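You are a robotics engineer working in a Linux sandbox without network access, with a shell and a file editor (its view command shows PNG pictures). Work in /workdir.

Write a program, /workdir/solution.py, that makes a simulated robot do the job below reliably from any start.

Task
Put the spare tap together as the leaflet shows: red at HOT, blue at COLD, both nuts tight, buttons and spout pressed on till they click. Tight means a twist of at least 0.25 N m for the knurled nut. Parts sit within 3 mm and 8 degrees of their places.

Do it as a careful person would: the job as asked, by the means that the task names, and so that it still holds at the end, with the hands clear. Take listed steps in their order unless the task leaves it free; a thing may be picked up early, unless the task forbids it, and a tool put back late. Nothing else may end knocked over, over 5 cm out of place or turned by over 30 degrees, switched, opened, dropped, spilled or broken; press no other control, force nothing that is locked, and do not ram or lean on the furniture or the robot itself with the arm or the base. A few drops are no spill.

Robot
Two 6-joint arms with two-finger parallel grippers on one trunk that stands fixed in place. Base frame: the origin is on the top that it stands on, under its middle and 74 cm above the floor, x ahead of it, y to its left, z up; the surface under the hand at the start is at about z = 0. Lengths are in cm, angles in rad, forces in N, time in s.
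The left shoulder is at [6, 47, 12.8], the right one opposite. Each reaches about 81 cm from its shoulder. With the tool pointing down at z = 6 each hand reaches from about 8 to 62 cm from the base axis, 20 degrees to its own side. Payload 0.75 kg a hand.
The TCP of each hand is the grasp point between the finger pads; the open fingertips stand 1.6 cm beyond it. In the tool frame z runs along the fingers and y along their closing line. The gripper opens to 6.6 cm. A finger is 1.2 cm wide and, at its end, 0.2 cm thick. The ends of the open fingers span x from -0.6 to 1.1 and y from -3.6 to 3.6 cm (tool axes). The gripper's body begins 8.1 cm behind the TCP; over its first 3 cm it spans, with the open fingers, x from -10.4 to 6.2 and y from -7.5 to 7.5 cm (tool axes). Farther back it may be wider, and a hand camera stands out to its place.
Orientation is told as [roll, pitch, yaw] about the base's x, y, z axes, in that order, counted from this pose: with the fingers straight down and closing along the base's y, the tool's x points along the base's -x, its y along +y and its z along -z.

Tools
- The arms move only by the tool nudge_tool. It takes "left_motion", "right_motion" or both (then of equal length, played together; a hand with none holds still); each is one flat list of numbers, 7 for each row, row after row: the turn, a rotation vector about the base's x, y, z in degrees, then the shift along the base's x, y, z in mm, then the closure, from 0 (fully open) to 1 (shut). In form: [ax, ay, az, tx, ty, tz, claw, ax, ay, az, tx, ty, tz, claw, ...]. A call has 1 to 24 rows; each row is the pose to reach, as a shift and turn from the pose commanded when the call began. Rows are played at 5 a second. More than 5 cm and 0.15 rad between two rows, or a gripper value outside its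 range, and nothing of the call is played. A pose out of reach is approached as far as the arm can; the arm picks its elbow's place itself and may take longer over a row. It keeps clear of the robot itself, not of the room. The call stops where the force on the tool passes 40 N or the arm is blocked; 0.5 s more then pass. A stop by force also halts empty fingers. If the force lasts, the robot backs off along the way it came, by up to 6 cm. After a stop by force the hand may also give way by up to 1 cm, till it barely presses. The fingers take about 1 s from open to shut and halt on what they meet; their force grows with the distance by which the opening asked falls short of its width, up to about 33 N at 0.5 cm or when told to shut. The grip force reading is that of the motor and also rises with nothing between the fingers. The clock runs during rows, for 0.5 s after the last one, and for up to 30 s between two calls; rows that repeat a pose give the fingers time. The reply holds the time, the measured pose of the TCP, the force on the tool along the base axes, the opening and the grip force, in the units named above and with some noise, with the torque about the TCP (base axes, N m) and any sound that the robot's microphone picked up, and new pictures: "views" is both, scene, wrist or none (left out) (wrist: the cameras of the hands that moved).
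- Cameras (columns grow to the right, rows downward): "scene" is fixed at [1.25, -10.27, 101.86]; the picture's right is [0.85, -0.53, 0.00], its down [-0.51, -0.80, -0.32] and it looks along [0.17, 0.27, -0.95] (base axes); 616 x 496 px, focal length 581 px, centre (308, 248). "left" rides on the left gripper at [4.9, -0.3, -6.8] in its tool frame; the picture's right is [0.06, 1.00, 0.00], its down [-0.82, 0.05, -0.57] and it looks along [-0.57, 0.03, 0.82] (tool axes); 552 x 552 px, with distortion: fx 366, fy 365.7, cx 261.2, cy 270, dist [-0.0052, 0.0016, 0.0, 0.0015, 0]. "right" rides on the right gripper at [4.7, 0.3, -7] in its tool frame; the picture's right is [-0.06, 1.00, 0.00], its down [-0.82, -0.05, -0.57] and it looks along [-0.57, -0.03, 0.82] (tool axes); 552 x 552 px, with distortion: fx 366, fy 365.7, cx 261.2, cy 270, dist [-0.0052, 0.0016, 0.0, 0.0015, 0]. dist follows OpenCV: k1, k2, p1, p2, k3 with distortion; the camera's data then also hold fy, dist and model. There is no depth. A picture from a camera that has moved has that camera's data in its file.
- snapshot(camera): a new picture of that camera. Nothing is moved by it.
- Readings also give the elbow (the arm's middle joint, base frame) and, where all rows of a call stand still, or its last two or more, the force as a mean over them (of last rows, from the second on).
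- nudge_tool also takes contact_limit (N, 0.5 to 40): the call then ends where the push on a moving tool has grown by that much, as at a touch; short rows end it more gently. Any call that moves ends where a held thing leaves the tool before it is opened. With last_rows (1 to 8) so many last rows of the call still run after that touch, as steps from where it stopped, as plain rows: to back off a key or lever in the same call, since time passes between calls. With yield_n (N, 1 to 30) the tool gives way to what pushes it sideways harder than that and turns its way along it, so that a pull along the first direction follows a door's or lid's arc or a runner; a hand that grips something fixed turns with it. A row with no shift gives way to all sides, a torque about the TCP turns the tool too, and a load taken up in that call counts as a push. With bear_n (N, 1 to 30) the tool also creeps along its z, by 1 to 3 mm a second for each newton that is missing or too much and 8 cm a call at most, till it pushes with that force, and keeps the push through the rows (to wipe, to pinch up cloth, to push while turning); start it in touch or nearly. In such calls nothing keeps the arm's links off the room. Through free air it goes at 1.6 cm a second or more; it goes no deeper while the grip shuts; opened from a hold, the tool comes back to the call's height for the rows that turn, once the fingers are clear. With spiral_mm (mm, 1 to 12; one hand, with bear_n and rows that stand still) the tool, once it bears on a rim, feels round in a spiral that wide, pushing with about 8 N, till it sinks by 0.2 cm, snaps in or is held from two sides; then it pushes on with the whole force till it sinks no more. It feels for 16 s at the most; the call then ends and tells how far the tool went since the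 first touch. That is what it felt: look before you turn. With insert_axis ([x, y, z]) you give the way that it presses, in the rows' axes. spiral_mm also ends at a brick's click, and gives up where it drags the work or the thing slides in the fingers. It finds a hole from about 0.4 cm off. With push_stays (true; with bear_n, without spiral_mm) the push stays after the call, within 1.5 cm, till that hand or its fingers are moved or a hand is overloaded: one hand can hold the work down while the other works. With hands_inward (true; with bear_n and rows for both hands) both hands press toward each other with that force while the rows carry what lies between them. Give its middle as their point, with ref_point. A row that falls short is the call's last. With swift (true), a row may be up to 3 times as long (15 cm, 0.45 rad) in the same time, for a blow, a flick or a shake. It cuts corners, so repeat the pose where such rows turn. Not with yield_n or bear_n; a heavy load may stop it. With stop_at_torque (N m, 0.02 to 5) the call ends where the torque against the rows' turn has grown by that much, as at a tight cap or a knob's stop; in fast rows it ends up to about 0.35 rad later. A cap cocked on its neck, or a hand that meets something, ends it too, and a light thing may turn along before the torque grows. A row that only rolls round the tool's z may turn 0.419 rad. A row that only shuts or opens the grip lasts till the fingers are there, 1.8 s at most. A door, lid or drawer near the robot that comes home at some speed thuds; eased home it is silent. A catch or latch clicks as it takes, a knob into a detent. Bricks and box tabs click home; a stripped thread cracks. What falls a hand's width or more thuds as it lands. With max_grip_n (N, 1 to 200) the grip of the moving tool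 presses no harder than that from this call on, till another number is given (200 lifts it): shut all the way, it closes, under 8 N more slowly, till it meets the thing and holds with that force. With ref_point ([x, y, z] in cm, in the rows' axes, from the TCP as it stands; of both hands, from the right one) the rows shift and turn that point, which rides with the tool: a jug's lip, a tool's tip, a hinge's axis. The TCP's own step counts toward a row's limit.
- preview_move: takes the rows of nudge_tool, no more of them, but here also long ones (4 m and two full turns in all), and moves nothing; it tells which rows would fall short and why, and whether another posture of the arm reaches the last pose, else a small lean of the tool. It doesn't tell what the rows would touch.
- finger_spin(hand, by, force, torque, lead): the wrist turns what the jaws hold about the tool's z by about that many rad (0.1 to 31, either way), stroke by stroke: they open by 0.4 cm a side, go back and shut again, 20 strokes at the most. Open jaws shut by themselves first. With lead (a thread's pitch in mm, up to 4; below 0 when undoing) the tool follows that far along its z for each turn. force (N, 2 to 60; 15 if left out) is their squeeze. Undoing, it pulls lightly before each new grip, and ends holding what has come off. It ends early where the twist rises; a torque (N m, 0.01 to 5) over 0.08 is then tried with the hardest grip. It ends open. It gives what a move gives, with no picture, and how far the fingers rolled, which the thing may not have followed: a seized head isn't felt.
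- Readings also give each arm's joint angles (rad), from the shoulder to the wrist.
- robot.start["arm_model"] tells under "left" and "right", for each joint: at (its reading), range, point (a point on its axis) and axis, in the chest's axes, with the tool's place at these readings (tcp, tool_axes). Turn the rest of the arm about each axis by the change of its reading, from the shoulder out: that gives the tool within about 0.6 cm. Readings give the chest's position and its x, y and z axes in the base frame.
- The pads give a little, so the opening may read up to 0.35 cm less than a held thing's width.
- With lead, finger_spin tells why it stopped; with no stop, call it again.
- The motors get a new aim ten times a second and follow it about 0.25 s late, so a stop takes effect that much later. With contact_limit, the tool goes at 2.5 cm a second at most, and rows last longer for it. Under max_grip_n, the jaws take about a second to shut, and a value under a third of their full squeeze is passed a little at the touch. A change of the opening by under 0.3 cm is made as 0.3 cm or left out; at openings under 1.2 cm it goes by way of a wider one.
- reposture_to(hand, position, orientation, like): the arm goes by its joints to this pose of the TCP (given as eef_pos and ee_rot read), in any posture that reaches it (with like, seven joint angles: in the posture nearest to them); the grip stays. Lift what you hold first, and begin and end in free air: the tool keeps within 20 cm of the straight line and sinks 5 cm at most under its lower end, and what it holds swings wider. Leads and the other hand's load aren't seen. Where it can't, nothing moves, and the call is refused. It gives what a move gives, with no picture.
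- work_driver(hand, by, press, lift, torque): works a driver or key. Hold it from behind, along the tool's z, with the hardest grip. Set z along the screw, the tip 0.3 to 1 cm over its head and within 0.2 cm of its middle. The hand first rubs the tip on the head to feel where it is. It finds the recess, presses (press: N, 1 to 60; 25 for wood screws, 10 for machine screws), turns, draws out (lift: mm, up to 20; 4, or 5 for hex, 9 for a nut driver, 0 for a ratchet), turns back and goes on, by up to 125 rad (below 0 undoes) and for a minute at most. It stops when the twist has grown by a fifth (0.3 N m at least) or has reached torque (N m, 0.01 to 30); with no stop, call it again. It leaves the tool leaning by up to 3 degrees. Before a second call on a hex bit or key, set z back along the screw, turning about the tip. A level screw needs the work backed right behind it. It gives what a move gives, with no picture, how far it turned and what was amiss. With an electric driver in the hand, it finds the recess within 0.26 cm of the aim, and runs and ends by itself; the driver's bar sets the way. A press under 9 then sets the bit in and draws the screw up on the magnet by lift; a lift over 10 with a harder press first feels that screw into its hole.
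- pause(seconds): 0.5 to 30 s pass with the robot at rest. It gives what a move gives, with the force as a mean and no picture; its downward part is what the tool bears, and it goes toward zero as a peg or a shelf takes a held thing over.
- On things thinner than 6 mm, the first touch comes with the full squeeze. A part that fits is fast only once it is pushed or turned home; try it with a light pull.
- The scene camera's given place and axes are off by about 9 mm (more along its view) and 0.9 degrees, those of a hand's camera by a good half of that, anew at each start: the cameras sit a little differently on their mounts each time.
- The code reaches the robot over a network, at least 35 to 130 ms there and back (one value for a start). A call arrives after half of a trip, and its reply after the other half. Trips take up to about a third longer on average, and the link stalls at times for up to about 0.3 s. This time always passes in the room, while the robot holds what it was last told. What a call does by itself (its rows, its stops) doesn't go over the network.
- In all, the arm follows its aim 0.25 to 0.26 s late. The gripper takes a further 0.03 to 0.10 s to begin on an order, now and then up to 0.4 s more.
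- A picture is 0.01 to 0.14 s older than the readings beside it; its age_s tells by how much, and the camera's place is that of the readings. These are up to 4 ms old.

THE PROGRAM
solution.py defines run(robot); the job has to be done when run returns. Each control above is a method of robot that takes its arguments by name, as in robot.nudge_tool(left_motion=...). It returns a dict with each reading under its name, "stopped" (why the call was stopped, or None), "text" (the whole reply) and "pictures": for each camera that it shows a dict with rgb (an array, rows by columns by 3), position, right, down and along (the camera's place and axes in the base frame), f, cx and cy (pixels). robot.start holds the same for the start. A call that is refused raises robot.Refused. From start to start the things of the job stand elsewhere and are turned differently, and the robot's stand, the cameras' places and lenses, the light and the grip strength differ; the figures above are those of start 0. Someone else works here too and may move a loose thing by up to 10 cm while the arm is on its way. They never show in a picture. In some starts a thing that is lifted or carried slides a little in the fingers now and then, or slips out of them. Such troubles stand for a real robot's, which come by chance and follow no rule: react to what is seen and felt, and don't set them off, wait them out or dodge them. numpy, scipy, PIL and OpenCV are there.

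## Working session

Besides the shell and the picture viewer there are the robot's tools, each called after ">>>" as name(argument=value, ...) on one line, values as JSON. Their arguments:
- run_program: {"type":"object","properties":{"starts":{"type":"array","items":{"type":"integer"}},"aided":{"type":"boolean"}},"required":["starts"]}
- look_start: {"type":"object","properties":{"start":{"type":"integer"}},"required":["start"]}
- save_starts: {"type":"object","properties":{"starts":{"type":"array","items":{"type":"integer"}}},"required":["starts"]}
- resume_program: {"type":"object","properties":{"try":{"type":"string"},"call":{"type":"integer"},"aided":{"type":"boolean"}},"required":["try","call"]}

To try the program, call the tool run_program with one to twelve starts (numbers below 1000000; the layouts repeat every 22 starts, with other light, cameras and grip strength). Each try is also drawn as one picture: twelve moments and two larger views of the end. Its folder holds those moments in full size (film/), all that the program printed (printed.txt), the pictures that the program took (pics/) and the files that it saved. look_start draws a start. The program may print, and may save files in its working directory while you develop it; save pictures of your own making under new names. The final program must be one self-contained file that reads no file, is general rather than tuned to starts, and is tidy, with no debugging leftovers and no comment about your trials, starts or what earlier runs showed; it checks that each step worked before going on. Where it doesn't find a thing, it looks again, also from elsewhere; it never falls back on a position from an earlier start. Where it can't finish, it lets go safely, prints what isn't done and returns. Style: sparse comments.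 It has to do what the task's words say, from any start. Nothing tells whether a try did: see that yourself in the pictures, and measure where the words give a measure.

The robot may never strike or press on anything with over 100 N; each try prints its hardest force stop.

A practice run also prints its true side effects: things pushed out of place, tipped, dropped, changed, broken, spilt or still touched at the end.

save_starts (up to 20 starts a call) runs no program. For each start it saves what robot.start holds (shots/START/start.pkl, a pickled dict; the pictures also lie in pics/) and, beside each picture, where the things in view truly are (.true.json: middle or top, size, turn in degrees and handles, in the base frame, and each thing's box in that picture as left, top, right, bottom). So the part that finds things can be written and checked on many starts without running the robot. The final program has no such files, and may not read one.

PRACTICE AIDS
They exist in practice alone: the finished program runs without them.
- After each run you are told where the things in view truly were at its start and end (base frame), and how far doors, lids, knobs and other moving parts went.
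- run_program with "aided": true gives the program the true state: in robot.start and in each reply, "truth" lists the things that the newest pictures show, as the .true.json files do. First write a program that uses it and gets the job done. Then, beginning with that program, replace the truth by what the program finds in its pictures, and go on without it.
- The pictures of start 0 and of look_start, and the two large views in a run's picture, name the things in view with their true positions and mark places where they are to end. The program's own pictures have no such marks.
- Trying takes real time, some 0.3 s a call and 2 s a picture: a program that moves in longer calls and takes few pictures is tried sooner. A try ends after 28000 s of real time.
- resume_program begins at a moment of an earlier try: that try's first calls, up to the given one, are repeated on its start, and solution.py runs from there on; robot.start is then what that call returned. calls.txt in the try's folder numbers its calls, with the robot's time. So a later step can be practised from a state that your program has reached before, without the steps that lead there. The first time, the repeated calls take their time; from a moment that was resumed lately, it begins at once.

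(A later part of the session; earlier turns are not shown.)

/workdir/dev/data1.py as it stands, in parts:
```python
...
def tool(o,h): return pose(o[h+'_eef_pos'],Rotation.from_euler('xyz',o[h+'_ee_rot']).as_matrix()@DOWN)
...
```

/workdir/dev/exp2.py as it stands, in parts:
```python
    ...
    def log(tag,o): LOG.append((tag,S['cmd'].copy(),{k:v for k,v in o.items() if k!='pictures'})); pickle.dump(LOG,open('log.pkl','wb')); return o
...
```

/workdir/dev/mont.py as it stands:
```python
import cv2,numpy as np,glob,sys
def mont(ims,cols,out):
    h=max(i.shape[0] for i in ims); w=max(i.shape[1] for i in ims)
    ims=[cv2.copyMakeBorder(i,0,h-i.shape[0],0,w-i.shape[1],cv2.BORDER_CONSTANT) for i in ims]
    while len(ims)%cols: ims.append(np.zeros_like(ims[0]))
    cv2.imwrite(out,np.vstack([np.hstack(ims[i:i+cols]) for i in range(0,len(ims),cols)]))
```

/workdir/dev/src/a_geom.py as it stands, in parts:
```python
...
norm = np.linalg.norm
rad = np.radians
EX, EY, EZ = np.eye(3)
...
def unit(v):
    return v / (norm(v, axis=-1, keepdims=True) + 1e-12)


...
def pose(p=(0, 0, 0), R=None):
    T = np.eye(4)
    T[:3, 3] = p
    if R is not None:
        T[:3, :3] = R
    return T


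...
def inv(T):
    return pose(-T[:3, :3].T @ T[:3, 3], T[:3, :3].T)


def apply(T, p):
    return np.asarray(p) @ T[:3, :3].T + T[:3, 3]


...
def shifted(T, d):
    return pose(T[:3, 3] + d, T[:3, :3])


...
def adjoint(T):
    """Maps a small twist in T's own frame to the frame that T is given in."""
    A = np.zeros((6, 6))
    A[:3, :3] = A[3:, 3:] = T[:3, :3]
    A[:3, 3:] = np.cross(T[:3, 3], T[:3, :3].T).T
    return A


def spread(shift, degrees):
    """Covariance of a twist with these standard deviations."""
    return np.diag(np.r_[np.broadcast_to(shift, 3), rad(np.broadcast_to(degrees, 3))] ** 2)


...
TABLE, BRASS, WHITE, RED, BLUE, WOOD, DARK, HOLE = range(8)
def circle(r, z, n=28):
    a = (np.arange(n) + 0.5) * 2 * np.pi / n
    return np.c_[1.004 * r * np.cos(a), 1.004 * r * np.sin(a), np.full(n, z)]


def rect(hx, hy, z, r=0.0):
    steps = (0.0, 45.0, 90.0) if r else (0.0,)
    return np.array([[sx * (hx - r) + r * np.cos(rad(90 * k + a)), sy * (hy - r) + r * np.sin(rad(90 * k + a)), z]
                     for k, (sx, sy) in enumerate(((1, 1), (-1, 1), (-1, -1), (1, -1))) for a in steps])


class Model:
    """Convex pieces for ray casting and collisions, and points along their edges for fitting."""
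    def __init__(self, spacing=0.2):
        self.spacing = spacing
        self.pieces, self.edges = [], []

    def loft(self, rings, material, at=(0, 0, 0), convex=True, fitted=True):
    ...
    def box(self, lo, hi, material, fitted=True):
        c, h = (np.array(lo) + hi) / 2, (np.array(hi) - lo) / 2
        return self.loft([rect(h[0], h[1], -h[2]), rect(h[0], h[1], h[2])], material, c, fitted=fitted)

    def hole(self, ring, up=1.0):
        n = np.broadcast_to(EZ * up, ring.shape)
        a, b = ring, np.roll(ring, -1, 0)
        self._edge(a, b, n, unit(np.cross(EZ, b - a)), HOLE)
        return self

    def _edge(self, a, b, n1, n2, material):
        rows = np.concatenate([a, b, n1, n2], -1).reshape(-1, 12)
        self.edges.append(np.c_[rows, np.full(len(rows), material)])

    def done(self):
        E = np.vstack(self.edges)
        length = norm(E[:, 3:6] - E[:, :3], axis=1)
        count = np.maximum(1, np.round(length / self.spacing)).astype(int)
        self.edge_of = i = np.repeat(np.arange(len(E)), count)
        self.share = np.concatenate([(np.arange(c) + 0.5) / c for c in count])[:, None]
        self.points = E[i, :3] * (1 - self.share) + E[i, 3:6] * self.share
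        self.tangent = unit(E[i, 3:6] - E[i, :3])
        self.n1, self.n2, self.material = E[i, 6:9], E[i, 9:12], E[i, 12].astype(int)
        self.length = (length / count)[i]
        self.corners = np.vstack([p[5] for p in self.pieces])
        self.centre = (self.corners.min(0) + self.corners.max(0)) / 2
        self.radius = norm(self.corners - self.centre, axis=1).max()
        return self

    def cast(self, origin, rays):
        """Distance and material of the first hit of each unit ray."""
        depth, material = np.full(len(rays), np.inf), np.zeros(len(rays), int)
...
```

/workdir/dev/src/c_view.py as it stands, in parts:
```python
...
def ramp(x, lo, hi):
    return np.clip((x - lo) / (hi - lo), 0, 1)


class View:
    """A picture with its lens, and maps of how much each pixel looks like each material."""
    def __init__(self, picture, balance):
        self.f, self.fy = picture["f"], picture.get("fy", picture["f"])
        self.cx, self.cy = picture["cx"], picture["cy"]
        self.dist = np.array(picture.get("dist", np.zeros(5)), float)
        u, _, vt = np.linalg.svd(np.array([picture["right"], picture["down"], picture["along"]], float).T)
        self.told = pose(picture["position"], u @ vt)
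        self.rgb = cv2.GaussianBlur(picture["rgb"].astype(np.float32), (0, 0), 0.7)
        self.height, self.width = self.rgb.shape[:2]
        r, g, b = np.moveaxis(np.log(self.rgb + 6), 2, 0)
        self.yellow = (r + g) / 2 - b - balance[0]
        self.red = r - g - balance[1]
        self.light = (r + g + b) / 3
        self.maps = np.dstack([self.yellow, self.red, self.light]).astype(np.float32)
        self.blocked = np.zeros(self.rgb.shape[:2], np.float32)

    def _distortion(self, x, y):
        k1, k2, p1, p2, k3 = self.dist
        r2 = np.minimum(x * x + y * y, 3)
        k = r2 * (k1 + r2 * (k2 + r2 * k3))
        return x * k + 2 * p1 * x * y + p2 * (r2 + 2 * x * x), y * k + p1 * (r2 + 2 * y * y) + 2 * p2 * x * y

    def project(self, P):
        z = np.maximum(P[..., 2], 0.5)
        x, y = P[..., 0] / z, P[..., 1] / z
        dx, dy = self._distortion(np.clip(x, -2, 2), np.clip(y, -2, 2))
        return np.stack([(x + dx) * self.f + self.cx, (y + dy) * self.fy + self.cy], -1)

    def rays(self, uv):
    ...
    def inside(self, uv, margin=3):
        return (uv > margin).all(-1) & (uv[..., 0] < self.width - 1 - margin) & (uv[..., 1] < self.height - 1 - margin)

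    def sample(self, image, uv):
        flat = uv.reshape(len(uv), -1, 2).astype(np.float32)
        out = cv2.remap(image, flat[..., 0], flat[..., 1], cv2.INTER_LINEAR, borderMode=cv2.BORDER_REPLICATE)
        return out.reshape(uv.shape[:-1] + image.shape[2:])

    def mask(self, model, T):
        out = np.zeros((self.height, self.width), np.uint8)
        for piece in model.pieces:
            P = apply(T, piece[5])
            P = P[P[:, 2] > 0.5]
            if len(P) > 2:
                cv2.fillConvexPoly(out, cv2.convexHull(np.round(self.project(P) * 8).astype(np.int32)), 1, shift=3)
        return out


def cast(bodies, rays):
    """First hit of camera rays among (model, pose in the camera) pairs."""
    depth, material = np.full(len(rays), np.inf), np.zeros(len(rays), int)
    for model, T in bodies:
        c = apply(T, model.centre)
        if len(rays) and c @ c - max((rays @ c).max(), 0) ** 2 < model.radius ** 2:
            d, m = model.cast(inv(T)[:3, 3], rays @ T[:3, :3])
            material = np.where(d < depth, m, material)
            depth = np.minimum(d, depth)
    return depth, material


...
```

View /workdir/pics/m1.png

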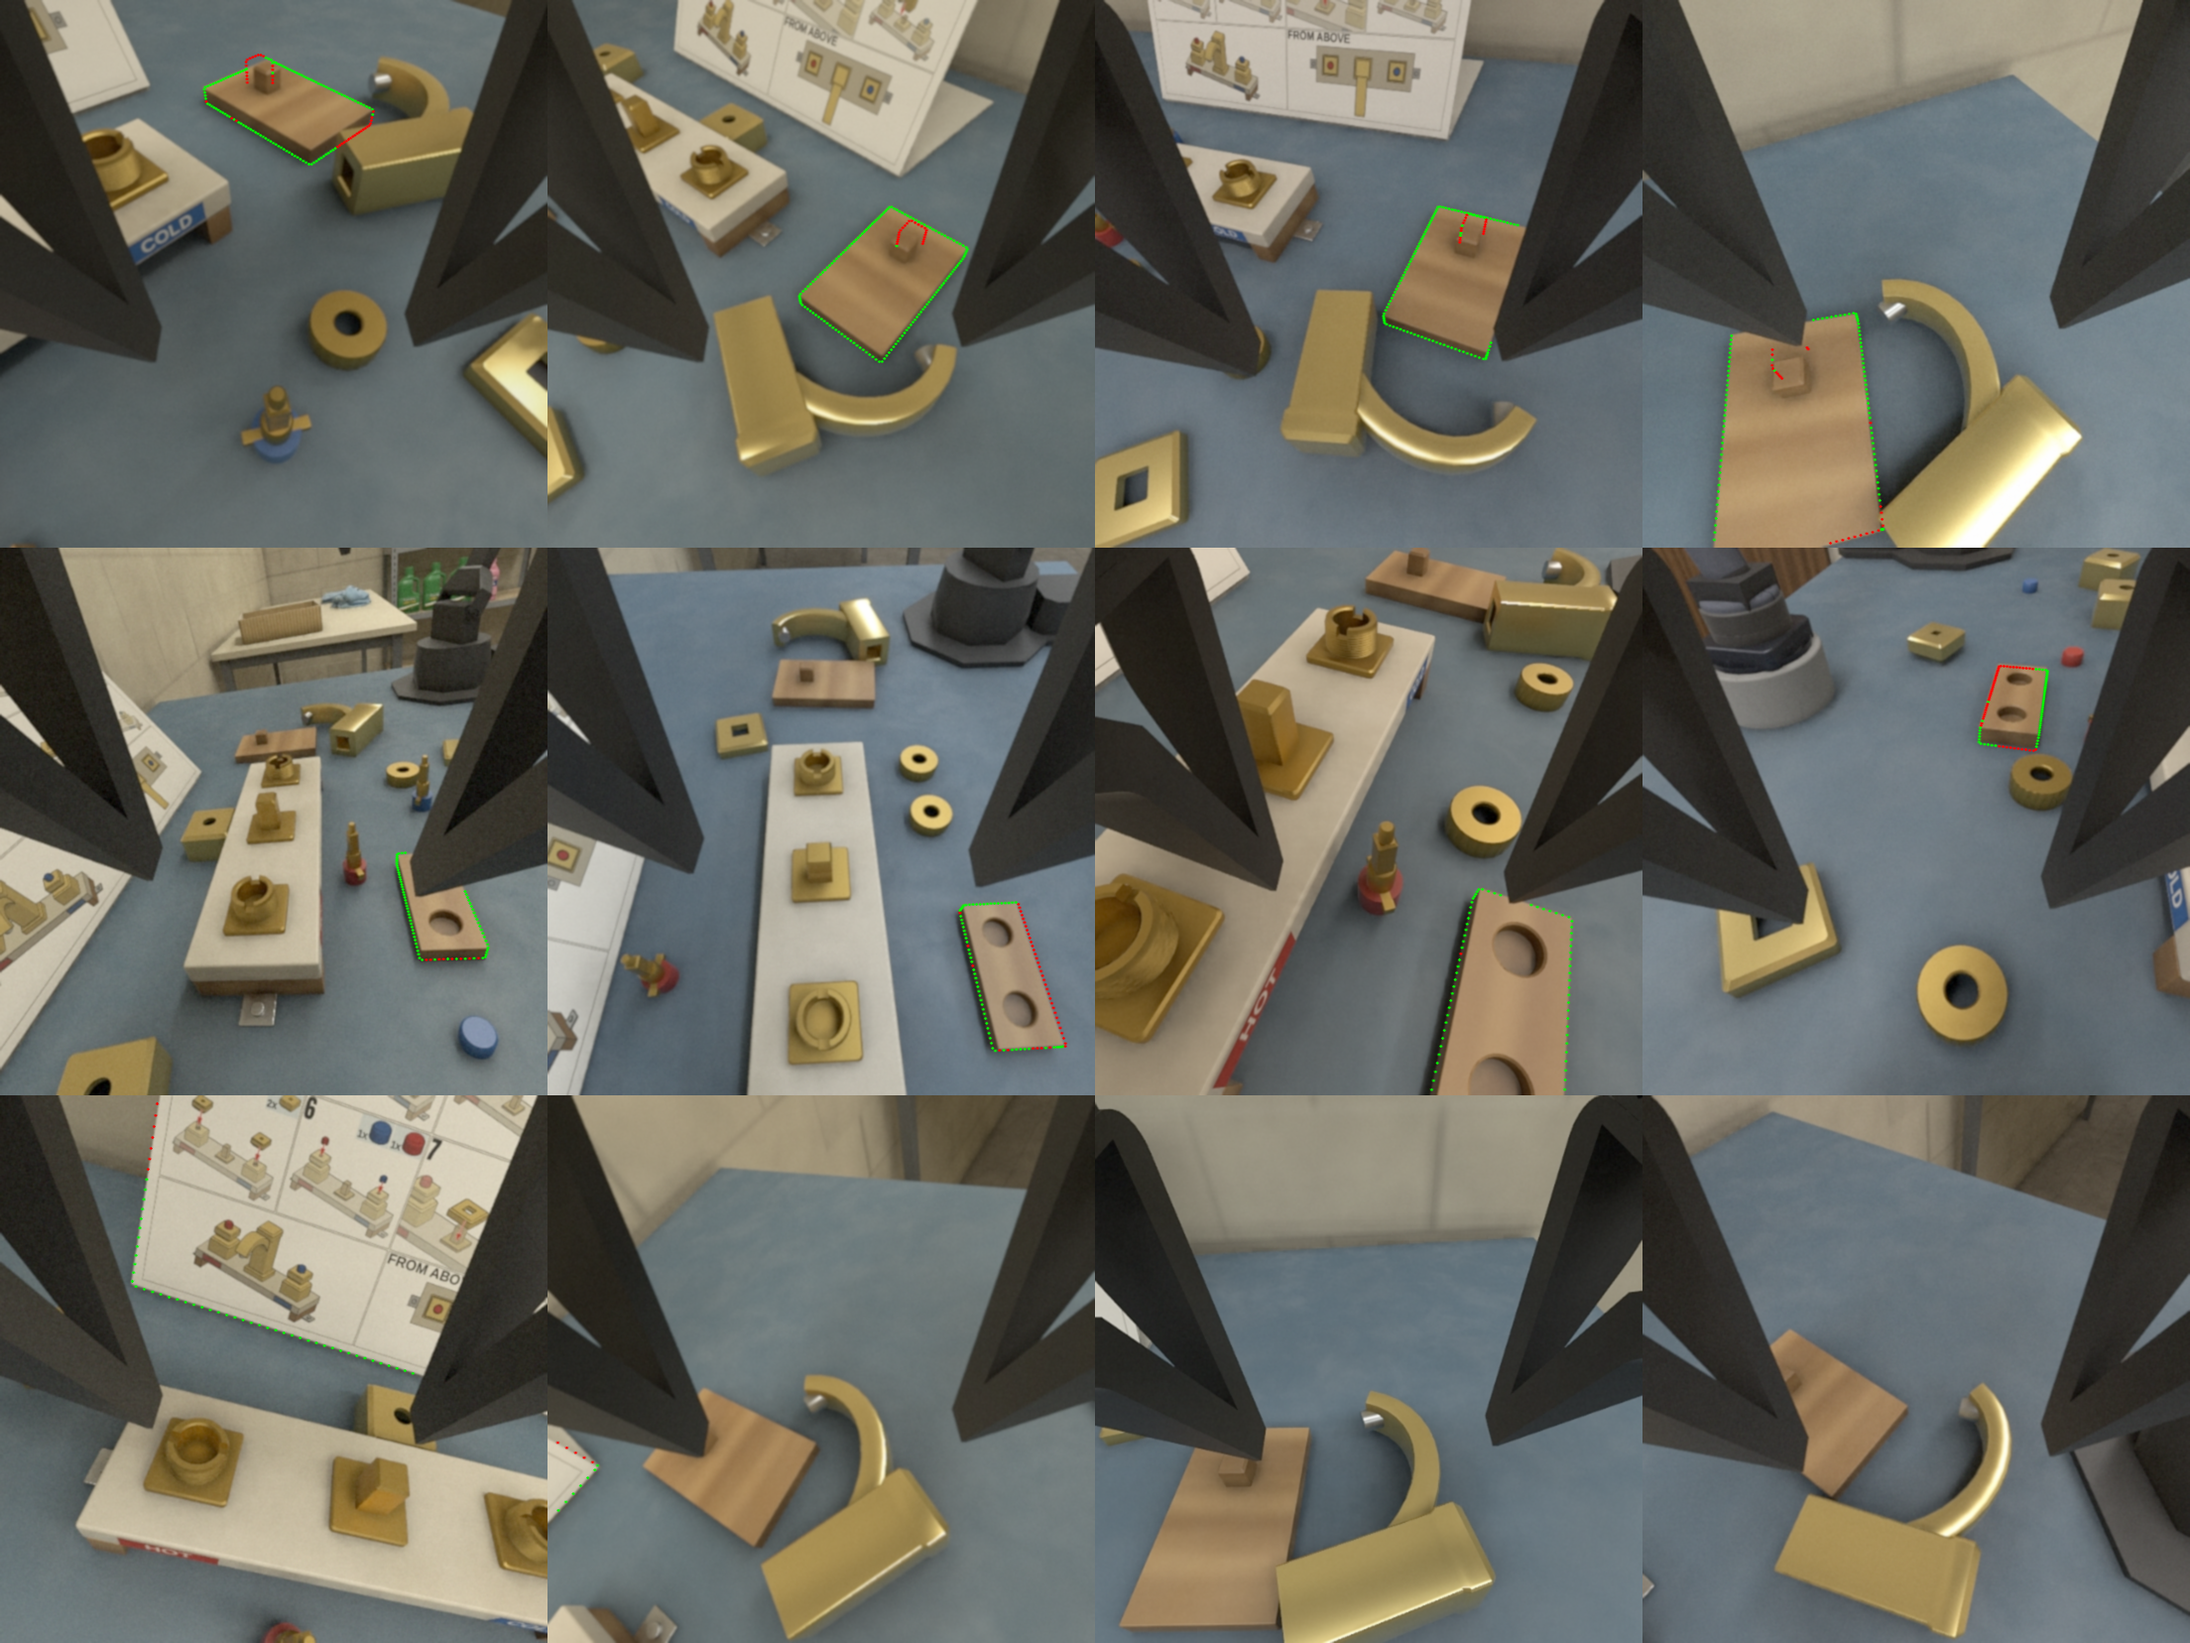

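```bash
cd /workdir; cat > dev/t9.py <<'E'
exec(open('/workdir/dev/data1.py').read())
for h in CH: print(CH[h].low,CH[h].high,CH[h].crank,CH[h].shoulder)
L=pickle.load(open('runs/010_start10/log.pkl','rb')); print({k:v for k,v in L[-2][2].items()})
for t,c,o in L[-12:]: print(t,c[:3,3],o['left_eef_pos'],o['left_force'],o['stopped'])
for s in range(0,22,3):
    st=pickle.load(open(f'shots/{s}/start.pkl','rb')); print(s,st['left_eef_pos'],st['right_eef_pos'],st['left_ee_rot'],st['chest position'],st['pictures']['scene']['position'])
def grip():
    m=Model(.5)
    m.box((-3,-7.5,-11.1),(3,7.5,-8.1),DARK).box((-10.4,-2.5,-11.5),(-3,2.5,-8.1),DARK).box((3,-2,-11),(6.2,2,-6.5),DARK).box((-3,-3,-20),(3,3,-11.1),DARK)
    return m.done()
ims=[]
for s in (0,3,5,7,8,12):
    st=pickle.load(open(f'shots/{s}/start.pkl','rb')); v=View(st['pictures']['scene'],(0,0)); im=(255*(st['pictures']['scene']['rgb'][...,::-1]/255.)**.5).astype('uint8'); im=cv2.resize(im,None,fx=3,fy=3,interpolation=cv2.INTER_CUBIC)
    T=inv(v.told)@tool(st,'right'); p=v.project(apply(T,grip().points))
    for q in p: cv2.circle(im,tuple((q*3+1).astype(int)),1,(0,255,0),-1)
    c=p.mean(0)*3; ims.append(cv2.getRectSubPix(im,(640,640),(float(c[0]),float(c[1]))))
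mont(ims,3,'pics/m1.png')
E
python dev/t9.py
```

```text
[-3.054 -1.815  0.035 -3.054 -1.833 -3.054] [3.054 1.222 3.107 3.054 2.199 3.054] 0.19575745864711883 [ 6.   47.01 12.81]
[-3.054 -1.815  0.035 -3.054 -1.833 -3.054] [3.054 1.222 3.107 3.054 2.199 3.054] 0.19588090863452134 [  6.   -46.99  12.81]
{'stopped': 'the jaws are shut, and hold nothing', 'text': 't: 313.9\nleft_eef_pos: [23.89, 51.97, 5.94]\nleft_ee_rot: [0.0, 0.004, 0.0]\nleft_force: [-1.5, 0.0, -0.3]\nleft_mean force: [-1.01, -0.01, 0.42]\nleft_moment: [0.03, -0.11, -0.02]\nleft_finger_gap: 0.0\nleft_finger_force: 15.2\nleft_joint angles: [-0.271, -0.4, 0.0, 2.566, 0.0, 0.977, -0.272]\nleft_elbow: [0.11, 45.3, 42.79]\nright_eef_pos: [24.97, -40.01, 24.74]\nright_ee_rot: [-0.002, 0.011, 0.002]\nright_force: [-0.7, 0.3, 0.5]\nright_mean force: [0.17, 0.04, 0.08]\nright_moment: [0.02, 0.04, -0.01]\nright_finger_gap: 6.59\nright_finger_force: 0.0\nright_joint angles: [0.353, -0.51, 0.0, 1.986, 0.002, 1.676, 0.351]\nright_elbow: [-2.9, -50.29, 41.89]\nchest position: [0.01, -0.0, 12.79]\nchest axes: [[1.0, 0.0, 0.0], [0.0, 1.0, 0.0], [0.0, 0.0, 1.0]]\nstops so far: 8, the hardest at 60 N\nfingers rolled: 0.0\nstrokes: 0\nstopped: the jaws are shut, and hold nothing', 't': 313.9, 'left_eef_pos': [23.89, 51.97, 5.94], 'left_ee_rot': [0.0, 0.004, 0.0], 'left_force': [-1.5, 0.0, -0.3], 'left_mean force': [-1.01, -0.01, 0.42], 'left_moment': [0.03, -0.11, -0.02], 'left_finger_gap': 0.0, 'left_finger_force': 15.2, 'left_joint angles': [-0.271, -0.4, 0.0, 2.566, 0.0, 0.977, -0.272], 'left_elbow': [0.11, 45.3, 42.79], 'right_eef_pos': [24.97, -40.01, 24.74], 'right_ee_rot': [-0.002, 0.011, 0.002], 'right_force': [-0.7, 0.3, 0.5], 'right_mean force': [0.17, 0.04, 0.08], 'right_moment': [0.02, 0.04, -0.01], 'right_finger_gap':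 6.59, 'right_finger_force': 0.0, 'right_joint angles': [0.353, -0.51, 0.0, 1.986, 0.002, 1.676, 0.351], 'right_elbow': [-2.9, -50.29, 41.89], 'chest position': [0.01, -0.0, 12.79], 'chest axes': [[1.0, 0.0, 0.0], [0.0, 1.0, 0.0], [0.0, 0.0, 1.0]], 'stops so far': '8, the hardest at 60 N', 'fingers rolled': 0.0, 'strokes': 0}
contact [24. 52. -1.] [24.28, 52.01, 5.93] [-0.8, 0.5, 1.9] None
after [24. 52. -1.] [24.25, 52.01, 5.81] [0.2, 0.4, 2.5] None
up5 [24. 52.  4.] [23.88, 51.9, 10.03] [0.9, 0.4, -3.5] None
abs [24. 52.  6.] [23.99, 51.97, 6.14] [0.7, 0.5, 2.5] None
near [24.  52.   2.5] [23.87, 51.94, 2.66] [0.4, 0.4, 2.1] None
bear [24.  52.   2.5] [23.92, 51.95, 1.63] [0.8, -0.7, 3.6] stopped in row 7 (left hand): the force on the tool passed its limit at 50 N (the readings are from after the stop); the commanded pose is now the measured one
after [24.  52.   2.5] [23.66, 51.89, 1.65] [1.4, 0.1, -3.9] None
up5 [24.  52.   7.5] [23.59, 51.76, 6.42] [0.8, 1.0, -4.3] None
abs [24. 52.  6.] [24.04, 51.9, 6.09] [-0.8, -0.2, 2.1] None
open [24. 52.  6.] [23.96, 52.0, 6.04] [0.2, -0.5, 1.1] None
spin [24. 52.  6.] [23.89, 51.97, 5.94] [-1.5, 0.0, -0.3] the jaws are shut, and hold nothing
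after [24. 52.  6.] [23.88, 51.97, 5.94] [-0.1, 1.2, 0.1] None
0 [37.21, 31.78, 24.44] [28.98, -0.78, 24.12] [0.005, 0.007, -0.002] [0.0, 0.01, 12.81] [  1.25 -10.27 101.86]
3 [32.27, 14.69, 28.69] [33.24, -12.15, 24.26] [0.011, 0.009, -0.001] [-0.02, 0.0, 12.8] [  7.83  -2.79 115.56]
6 [26.32, 12.33, 29.2] [33.65, -11.03, 24.22] [0.009, 0.005, 0.002] [-0.01, 0.01, 12.79] [-15.87  34.37 137.12]
9 [34.57, 8.09, 24.16] [29.48, -19.58, 26.37] [0.012, 0.007, 0.002] [0.01, 0.01, 12.81] [-10.87  -3.99 140.17]
12 [33.04, 25.74, 28.07] [34.13, -9.63, 24.29] [0.007, 0.009, 0.0] [-0.0, 0.0, 12.79] [  7.72  -1.72 114.9 ]
15 [30.73, 17.7, 24.32] [26.71, -11.24, 29.0] [0.009, 0.009, 0.0] [-0.02, 0.0, 12.81] [ -9.43  -0.17 140.56]
18 [34.58, 7.74, 24.14] [32.09, -26.94, 27.98] [0.011, 0.009, 0.0] [0.01, 0.0, 12.81] [-23.2   -6.44 146.11]
21 [33.97, 10.25, 24.26] [30.55, -17.87, 24.34] [0.011, 0.007, -0.002] [0.01, 0.0, 12.8] [-26.08  73.07 118.54]
```

View /workdir/pics/m1.png

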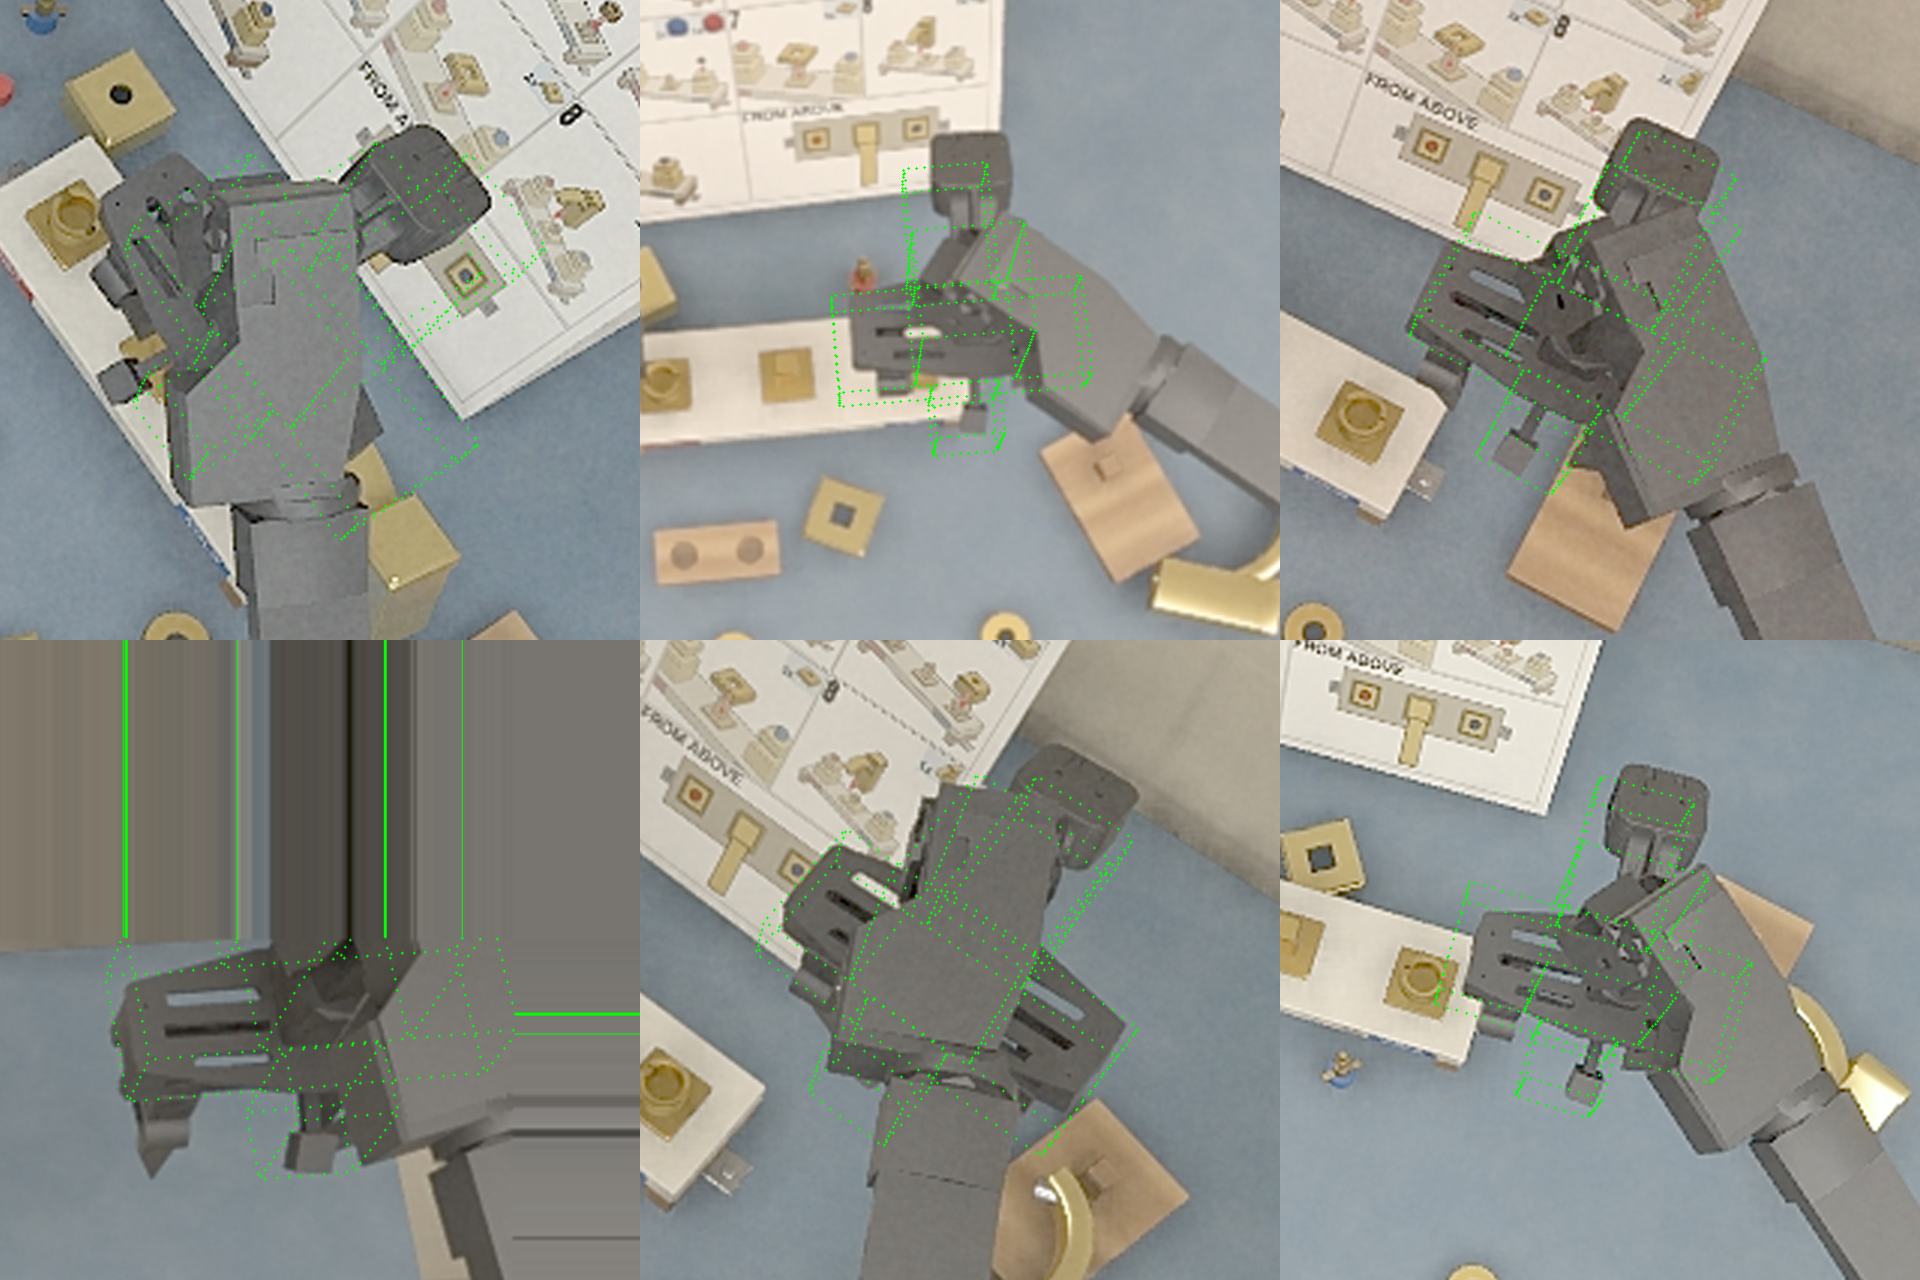

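```bash
cd /workdir; python - <<'E'
s=open('dev/src/a_geom.py').read()
s=s.replace('''        self.pieces, self.edges = [], []
''','''        self.pieces, self.edges, self.holes = [], [], []
''')
s=s.replace('''        self._edge(a, b, n, unit(np.cross(EZ, b - a)), HOLE)
''','''        self._edge(a, b, n, unit(np.cross(EZ, b - a)), HOLE)
        self.holes.append((ring, EZ * up))
''')
s=s.replace('''        self.radius = norm(self.corners - self.centre, axis=1).max()
        return self
''','''        self.radius = norm(self.corners - self.centre, axis=1).max()
        self.probes = np.vstack([0.75 * p[5][::1 + len(p[5]) // 24] + 0.25 * p[3] for p in self.pieces])
        self.skin = thin_out(self.points, 0.6)
        return self
''')
s=s.replace('''def spread(shift''','''def thin_out(points, cell):
    return points[np.unique(np.round(points / cell), axis=0, return_index=True)[1]]


def spread(shift''')
s=s.replace('''def spread(shift, degrees):
    """Covariance of a twist with these standard deviations."""
    return np.diag(np.r_[np.broadcast_to(shift, 3), rad(np.broadcast_to(degrees, 3))] ** 2)
''','''def spread(shift, degrees, T=None):
    """Covariance of a twist with these deviations; with T they are along the base's axes, for a twist of T."""
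    cov = np.diag(np.r_[np.broadcast_to(shift, 3), rad(np.broadcast_to(degrees, 3))] ** 2)
    A = np.eye(6) if T is None else adjoint(pose(R=T[:3, :3].T))
    return A @ cov @ A.T
''')
open('dev/src/a_geom.py','w').write(s)
E
cat > dev/src/b_models.py <<'E'


DECK_TOP, SEAT_SPACING = 4.0, 10.0
FULL_GAP = 6.6
PINCH = np.array([0.35, 0.0, 1.25])  # where the fingertips meet a part, in the tool frame


def deck_model():
    m = Model(0.35).loft([rect(4.5, 14.5, 2.3, 0.15), rect(4.5, 14.5, 3.9, 0.15), rect(4.4, 14.4, DECK_TOP, 0.1)], WHITE)
    for side in (-1, 0, 1):
        at = (0, side * SEAT_SPACING, DECK_TOP)
        m.loft([rect(2.2, 2.2, 0, 0.24), rect(2.2, 2.2, 0.42, 0.24), rect(2.12, 2.12, 0.5, 0.16)], BRASS, at)
        if side:
            m.loft([circle(1.55, 0.5), circle(1.55, 2.13), circle(1.44, 2.24)], BRASS, at)
            m.box((-4.5, 13.5 * side - 1, 0), (4.5, 13.5 * side + 1, 2.3), WOOD, fitted=False)
            m.box((-1.1, 15.6 * side - 1.1, 0), (1.1, 15.6 * side + 1.1, 0.3), WHITE, fitted=False)
        else:
            m.loft([rect(0.87, 0.87, 0.5), rect(0.87, 0.87, 3.48), rect(0.67, 0.67, 3.68)], BRASS, at)
    return m


def leaflet_model():
    side = [(-9.6, 0.1), (-9.3, 0.1), (4.8, 26.3), (4.5, 26.3)]
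    m = Model(0.8).loft([[(y, -x, z) for y, z in side] for x in (-21.1, 21.1)], WHITE)
    return m.box((-9.3, -21.1, 0), (9.6, 21.1, 0.3), WHITE, fitted=False)


def spout_stand_model():
    m = Model(0.3).box((-4, -6.25, 0), (4, 6.25, 1.4), WOOD)
    for y in (-2.75, 2.75):  # the peg is at one of these two places
        m.box((-0.8, y - 0.8, 1.4), (0.8, y + 0.8, 3.3), WOOD, fitted=False)
    return m


def cartridge_model(colour):
    m = Model(0.15).loft([circle(1.04, 0), circle(1.04, 1.7)], colour)
    m.box((-1.44, -0.24, 1.4), (1.44, 0.24, 1.75), BRASS)
    m.loft([circle(0.65, 1.7, 16), circle(0.65, 3.07, 16)], BRASS)
    m.box((-0.38, -0.38, 3.07), (0.38, 0.38, 5.32), BRASS)
    return m.loft([circle(0.3, 5.32, 12), circle(0.3, 6.2, 12)], BRASS)


def slab_model(half, height, bevel, foot=0.0):
    rings = [rect(half, half, foot, 0.25), rect(half, half, height - bevel, 0.25), rect(half - 0.3, half - 0.3, height, 0.1)]
    return Model(0.15).loft(rings, BRASS)


def disc_model(radius, height, chamfer, colour):
    return Model(0.15).loft([circle(radius, 0), circle(radius, height - chamfer), circle(radius - chamfer, height)], colour)


def spout_model():
    m = Model(0.25).loft([rect(2.02, 2.02, 0, 0.2), rect(2.02, 2.02, 9.0, 0.2)], BRASS)
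    m.loft([rect(2.17, 2.17, 8.85, 0.25), rect(2.17, 2.17, 9.7, 0.25), rect(1.85, 1.85, 10.0, 0.1)], BRASS)
    outer = [(-1.9, 8.26), (-3.7, 9.61), (-5.6, 10.41), (-7.6, 10.63), (-9.5, 10.21), (-11.0, 9.26), (-12.15, 7.91)]
    inner = [(-1.9, 5.6), (-3.8, 7.76), (-5.6, 8.8), (-7.4, 9.17), (-9.0, 8.9), (-10.3, 8.14), (-11.11, 7.21)]
    w = 1.48
    m.loft([[(a, w, b), (a, -w, b), (c, -w, d), (c, w, d)] for (a, b), (c, d) in zip(outer, inner)], BRASS, convex=False)
    return m.loft([circle(0.65, 6.6, 8), circle(0.65, 7.7, 8)], DARK, (-10.7, 0, 0), fitted=False)


def finger_model(gap, root=-5.6):
    m = Model(0.15)
    for side in (1, -1):
        rings = []
        for z in (root, 1.6):
            t = (1.6 - z) / 4.1
            x0, x1, y0, y1 = -0.13 - 1.485 * t, 0.87 + 0.81 * t, gap / 2 + 0.415 * t, gap / 2 + 0.16 + 1.82 * t
            rings.append([(x1, side * y1, z), (x0, side * y1, z), (x0, side * y0, z), (x1, side * y0, z)])
        m.loft(rings, DARK)
    m.done()
    m.n1[m.points[:, 2] < -2.2] = 0  # only the tapered ends are fitted
    return m


def block(lo, hi, cell=1.6):
    """Points that fill a box."""
    axes = [np.linspace(a, b, 2 + int((b - a) / cell)) for a, b in zip(lo, hi)]
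    return np.stack(np.meshgrid(*axes), -1).reshape(-1, 3)


PALM = np.vstack([block((-3, -7.5, -11.1), (3, 7.5, -8.1), 2.2), block((-11.2, -2.4, -13.5), (-6, 2.4, -8.1), 2.8),
                  block((3, -1, -8.5), (6.2, 1, -6.0), 2.6), block((-3.5, -3.5, -22), (3.5, 3.5, -14), 4.1)])


def hand_points(gap):
    tips = block((0, 0, -1), (1, 1, 1), 0.6)
    points = []
    for z in (1.6, 1.0, 0.2, -1.0, -2.5, -4.0, -6.0):
        t = (1.6 - max(z, -4.0)) / 4.1
        x = -0.13 - 1.485 * t + tips[:, 0] * (1 + 2.3 * t + (z < -3))
        y = np.sign(tips[:, 2] + 0.01) * (gap / 2 + 0.415 * t + np.round(tips[:, 1]) * (0.16 + 1.4 * t))
        points.append(np.unique(np.c_[x, y, np.full(len(x), z)], axis=0))
    return np.vstack(points + [PALM])


class Kind:
    """A sort of thing: its shape, how many there are, and the turn about z that leaves it looking the same."""

    def __init__(self, name, model, colour, count=1, symmetry=0, loose=True):
        self.name, self.model, self.colour = name, model.done(), colour
        self.count, self.symmetry, self.loose = count, symmetry, loose
        self.size = norm(model.corners[:, :2], axis=1).max()

    def resting(self, R):
        """The pose with that orientation in which it stands on the table, its middle over the origin."""
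        middle = R[:3, :3] @ self.model.centre
        return shifted(R, -np.r_[middle[:2], apply(R, self.model.corners)[:, 2].min()])


DECK = Kind("deck", deck_model(), WHITE, symmetry=180, loose=False)
LEAFLET = Kind("leaflet", leaflet_model(), WHITE, symmetry=360, loose=False)
SPOUT_STAND = Kind("spout stand", spout_stand_model(), WOOD, symmetry=180, loose=False)
CARTRIDGE_STAND = Kind("cartridge stand", Model(0.3).box((-5, -2.2, 0), (5, 2.2, 1.4), WOOD), WOOD, symmetry=180, loose=False)
RED_CARTRIDGE = Kind("red cartridge", cartridge_model(RED), RED, symmetry=180)
BLUE_CARTRIDGE = Kind("blue cartridge", cartridge_model(BLUE), BLUE, symmetry=180)
NUT = Kind("nut", disc_model(1.89, 1.6, 0.06, BRASS).hole(circle(0.756, 1.6)), BRASS, 2)
COVER = Kind("cover", slab_model(2.6, 3.3, 0.44).hole(circle(0.733, 3.3)), BRASS, 2, 90)
HANDLE = Kind("handle", slab_model(2.2, 2.1, 0.3, 0.7).hole(rect(0.433, 0.433, 2.1))
              .loft([circle(1.2, 0, 12), circle(1.2, 0.7, 12)], BRASS, fitted=False), BRASS, 2, 90)
RED_BUTTON = Kind("red button", disc_model(0.99, 1.17, 0.14, RED), RED)
BLUE_BUTTON = Kind("blue button", disc_model(0.99, 1.17, 0.14, BLUE), BLUE)
FLANGE = Kind("flange", slab_model(2.7, 1.3, 0.3).hole(rect(0.968, 0.968, 1.3)), BRASS, 1, 90)
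SPOUT = Kind("spout", spout_model(), BRASS, symmetry=360)
CARTRIDGES, BUTTONS = (RED_CARTRIDGE, BLUE_CARTRIDGE), (RED_BUTTON, BLUE_BUTTON)
ON_TABLE = (*CARTRIDGES, NUT, COVER, HANDLE, *BUTTONS, FLANGE, SPOUT, SPOUT_STAND, CARTRIDGE_STAND)
E
python - <<'E'
s=open('/workdir/dev/src/c_view.py').read()
s=s.replace('''        self.blocked = np.zeros(self.rgb.shape[:2], np.float32)
''','''        self.blocked = np.zeros(self.rgb.shape[:2], np.float32)
        warm = self.red - 0.3 * self.yellow
        self.looks = {
            TABLE: ramp(np.abs(self.yellow), 0.14, 0.08) * ramp(np.abs(self.red), 0.12, 0.07),
            BRASS: ramp(self.yellow, 0.36, 0.54) * ramp(warm, 0.17, 0.12),
            WOOD: ramp(self.yellow, 0.42, 0.52) * ramp(warm, 0.13, 0.18) * ramp(warm, 0.42, 0.3),
            RED: ramp(warm, 0.3, 0.5),
            BLUE: ramp(-self.yellow, 0.1, 0.25),
        }
        plain = self.light[self.looks[TABLE] > 0.5]
        level = np.median(plain) if len(plain) > 2000 else np.median(self.light) - 0.3
        self.looks[WHITE] = (ramp(self.yellow, 0.14, 0.22) * ramp(self.yellow, 0.55, 0.45) * ramp(warm, 0.25, 0.2)
                             * ramp(self.light - level, -0.1, 0.15))
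''')
a=s.index("    def mask(self"); b=s.index("def cast(bodies")
s=s[:a]+'''    def outlines(self, model, T):
        """Picture polygons of a model's pieces, the farthest first, then of its holes."""
        shapes = []
        for piece in sorted(model.pieces, key=lambda p: -norm(apply(T, p[3]))):
            P = apply(T, piece[5])
            if P[:, 2].min() < 1 < P[:, 2].max():
                a, b = P[P[:, 2] >= 1][:, None], P[P[:, 2] < 1][None]
                P = np.vstack([a[:, 0], (a + (b - a) * (a[..., 2:] - 1) / (a[..., 2:] - b[..., 2:])).reshape(-1, 3)])
            if P[:, 2].min() > 0.9:
                shapes.append((cv2.convexHull(self.project(P).astype(np.float32))[:, 0], piece[2]))
        eye = inv(T)[:3, 3]
        return shapes + [(self.project(apply(T, ring)), HOLE) for ring, n in model.holes if (eye - ring[0]) @ n > 0]

    def mask(self, model, T, grow=0):
        out = np.zeros((self.height, self.width), np.uint8)
        for polygon, _ in self.outlines(model, T):
            corners = np.round(polygon * 8).astype(np.int32)
            cv2.fillConvexPoly(out, corners, 1, shift=3)
            if grow:
                cv2.polylines(out, [corners], True, 1, 2 * grow, shift=3)
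        return out

    def agreement(self, model, T, others):
        """The share of a model that is in plain sight, and the share of that where the table shows instead."""
        P = apply(T, model.probes)
        uv = self.project(P)
        clear = self.inside(uv) & (P[:, 2] > 1.5) & (self.sample(self.blocked, uv) < 0.01)
        if clear.any():
            clear &= cast(others, unit(P))[0] > model.cast(inv(T)[:3, 3], unit(P) @ T[:3, :3])[0] - 0.1
        return clear.mean(), self.sample(self.looks[TABLE], uv)[clear].sum() / max(clear.sum(), 1)


class Evidence:
    """Coarse maps of what speaks for or against each material, where the picture is not yet accounted for."""

    def __init__(self, view, unexplained, step):
        self.view, self.step, self.pad = view, step, 40

        def coarse(image):
            small = cv2.resize(image.astype(np.float32), None, fx=1 / step, fy=1 / step, interpolation=cv2.INTER_AREA)
            return cv2.copyMakeBorder(small, *[self.pad] * 4, cv2.BORDER_CONSTANT)

        self.of = {m: coarse(view.looks[m] * unexplained) for m in (BRASS, WHITE, RED, BLUE, WOOD)}
        table, total = coarse(view.looks[TABLE] * (view.blocked < 0.01)), sum(self.of.values())
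        self.inner = {m: 1.4 * e - 0.4 * total - 2 * table for m, e in self.of.items()}
        self.inner[HOLE] = 0.3 * table - 0.5 * self.of[BRASS]

    def match(self, model, T, colour, slide):
        """Best gain of a model's silhouette within so many pixels of its place, and its offset there."""
        shapes = [((p + 0.5) / self.step - 0.5 + self.pad, m) for p, m in self.view.outlines(model, T)]
        if not shapes:
            return -np.inf, np.zeros(2)
        r = min(int(slide / self.step) + 1, self.pad - 1)
        points, size = np.vstack([p for p, _ in shapes]), np.array(self.inner[HOLE].shape[::-1])
        lo = np.clip(np.floor(points.min(0)) - 3, r, size - r - 1).astype(int)
        hi = np.clip(np.ceil(points.max(0)) + 3, lo + 1, size - r).astype(int)
        label = np.zeros((hi - lo)[::-1], np.uint8)
        for polygon, material in shapes:
            inset = polygon - 0.35 * unit(polygon - polygon.mean(0))
            cv2.fillConvexPoly(label, np.round((inset - lo) * 8).astype(np.int32), material, shift=3)
        window = np.s_[lo[1] - r:hi[1] + r, lo[0] - r:hi[0] + r]
        ring = (cv2.dilate(label, np.ones((5, 5))) > 0) & (label == 0)
        layers = [(self.inner[m], label == m) for m in {m for _, m in shapes} if m in self.inner]
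        gain = sum(cv2.matchTemplate(e[window], t.astype(np.float32), cv2.TM_CCORR)
                   for e, t in layers + [(-0.6 * self.of[colour], ring)])
        _, best, _, at = cv2.minMaxLoc(gain)
        return best * self.step ** 2, (np.array(at) - r) * self.step


'''+s[b:]
open('/workdir/dev/src/c_view.py','w').write(s)
E
python -c "
exec(open('/workdir/dev/lib.py').read()); print(len(hand_points(3)),len(PALM),[len(k.model.probes) for k in ON_TABLE],[len(k.model.skin) for k in ON_TABLE])"
```

```text
246 162 [63, 63, 21, 18, 30, 21, 21, 18, 94, 24, 8] [110, 110, 104, 120, 112, 52, 52, 136, 346, 140, 100]
```

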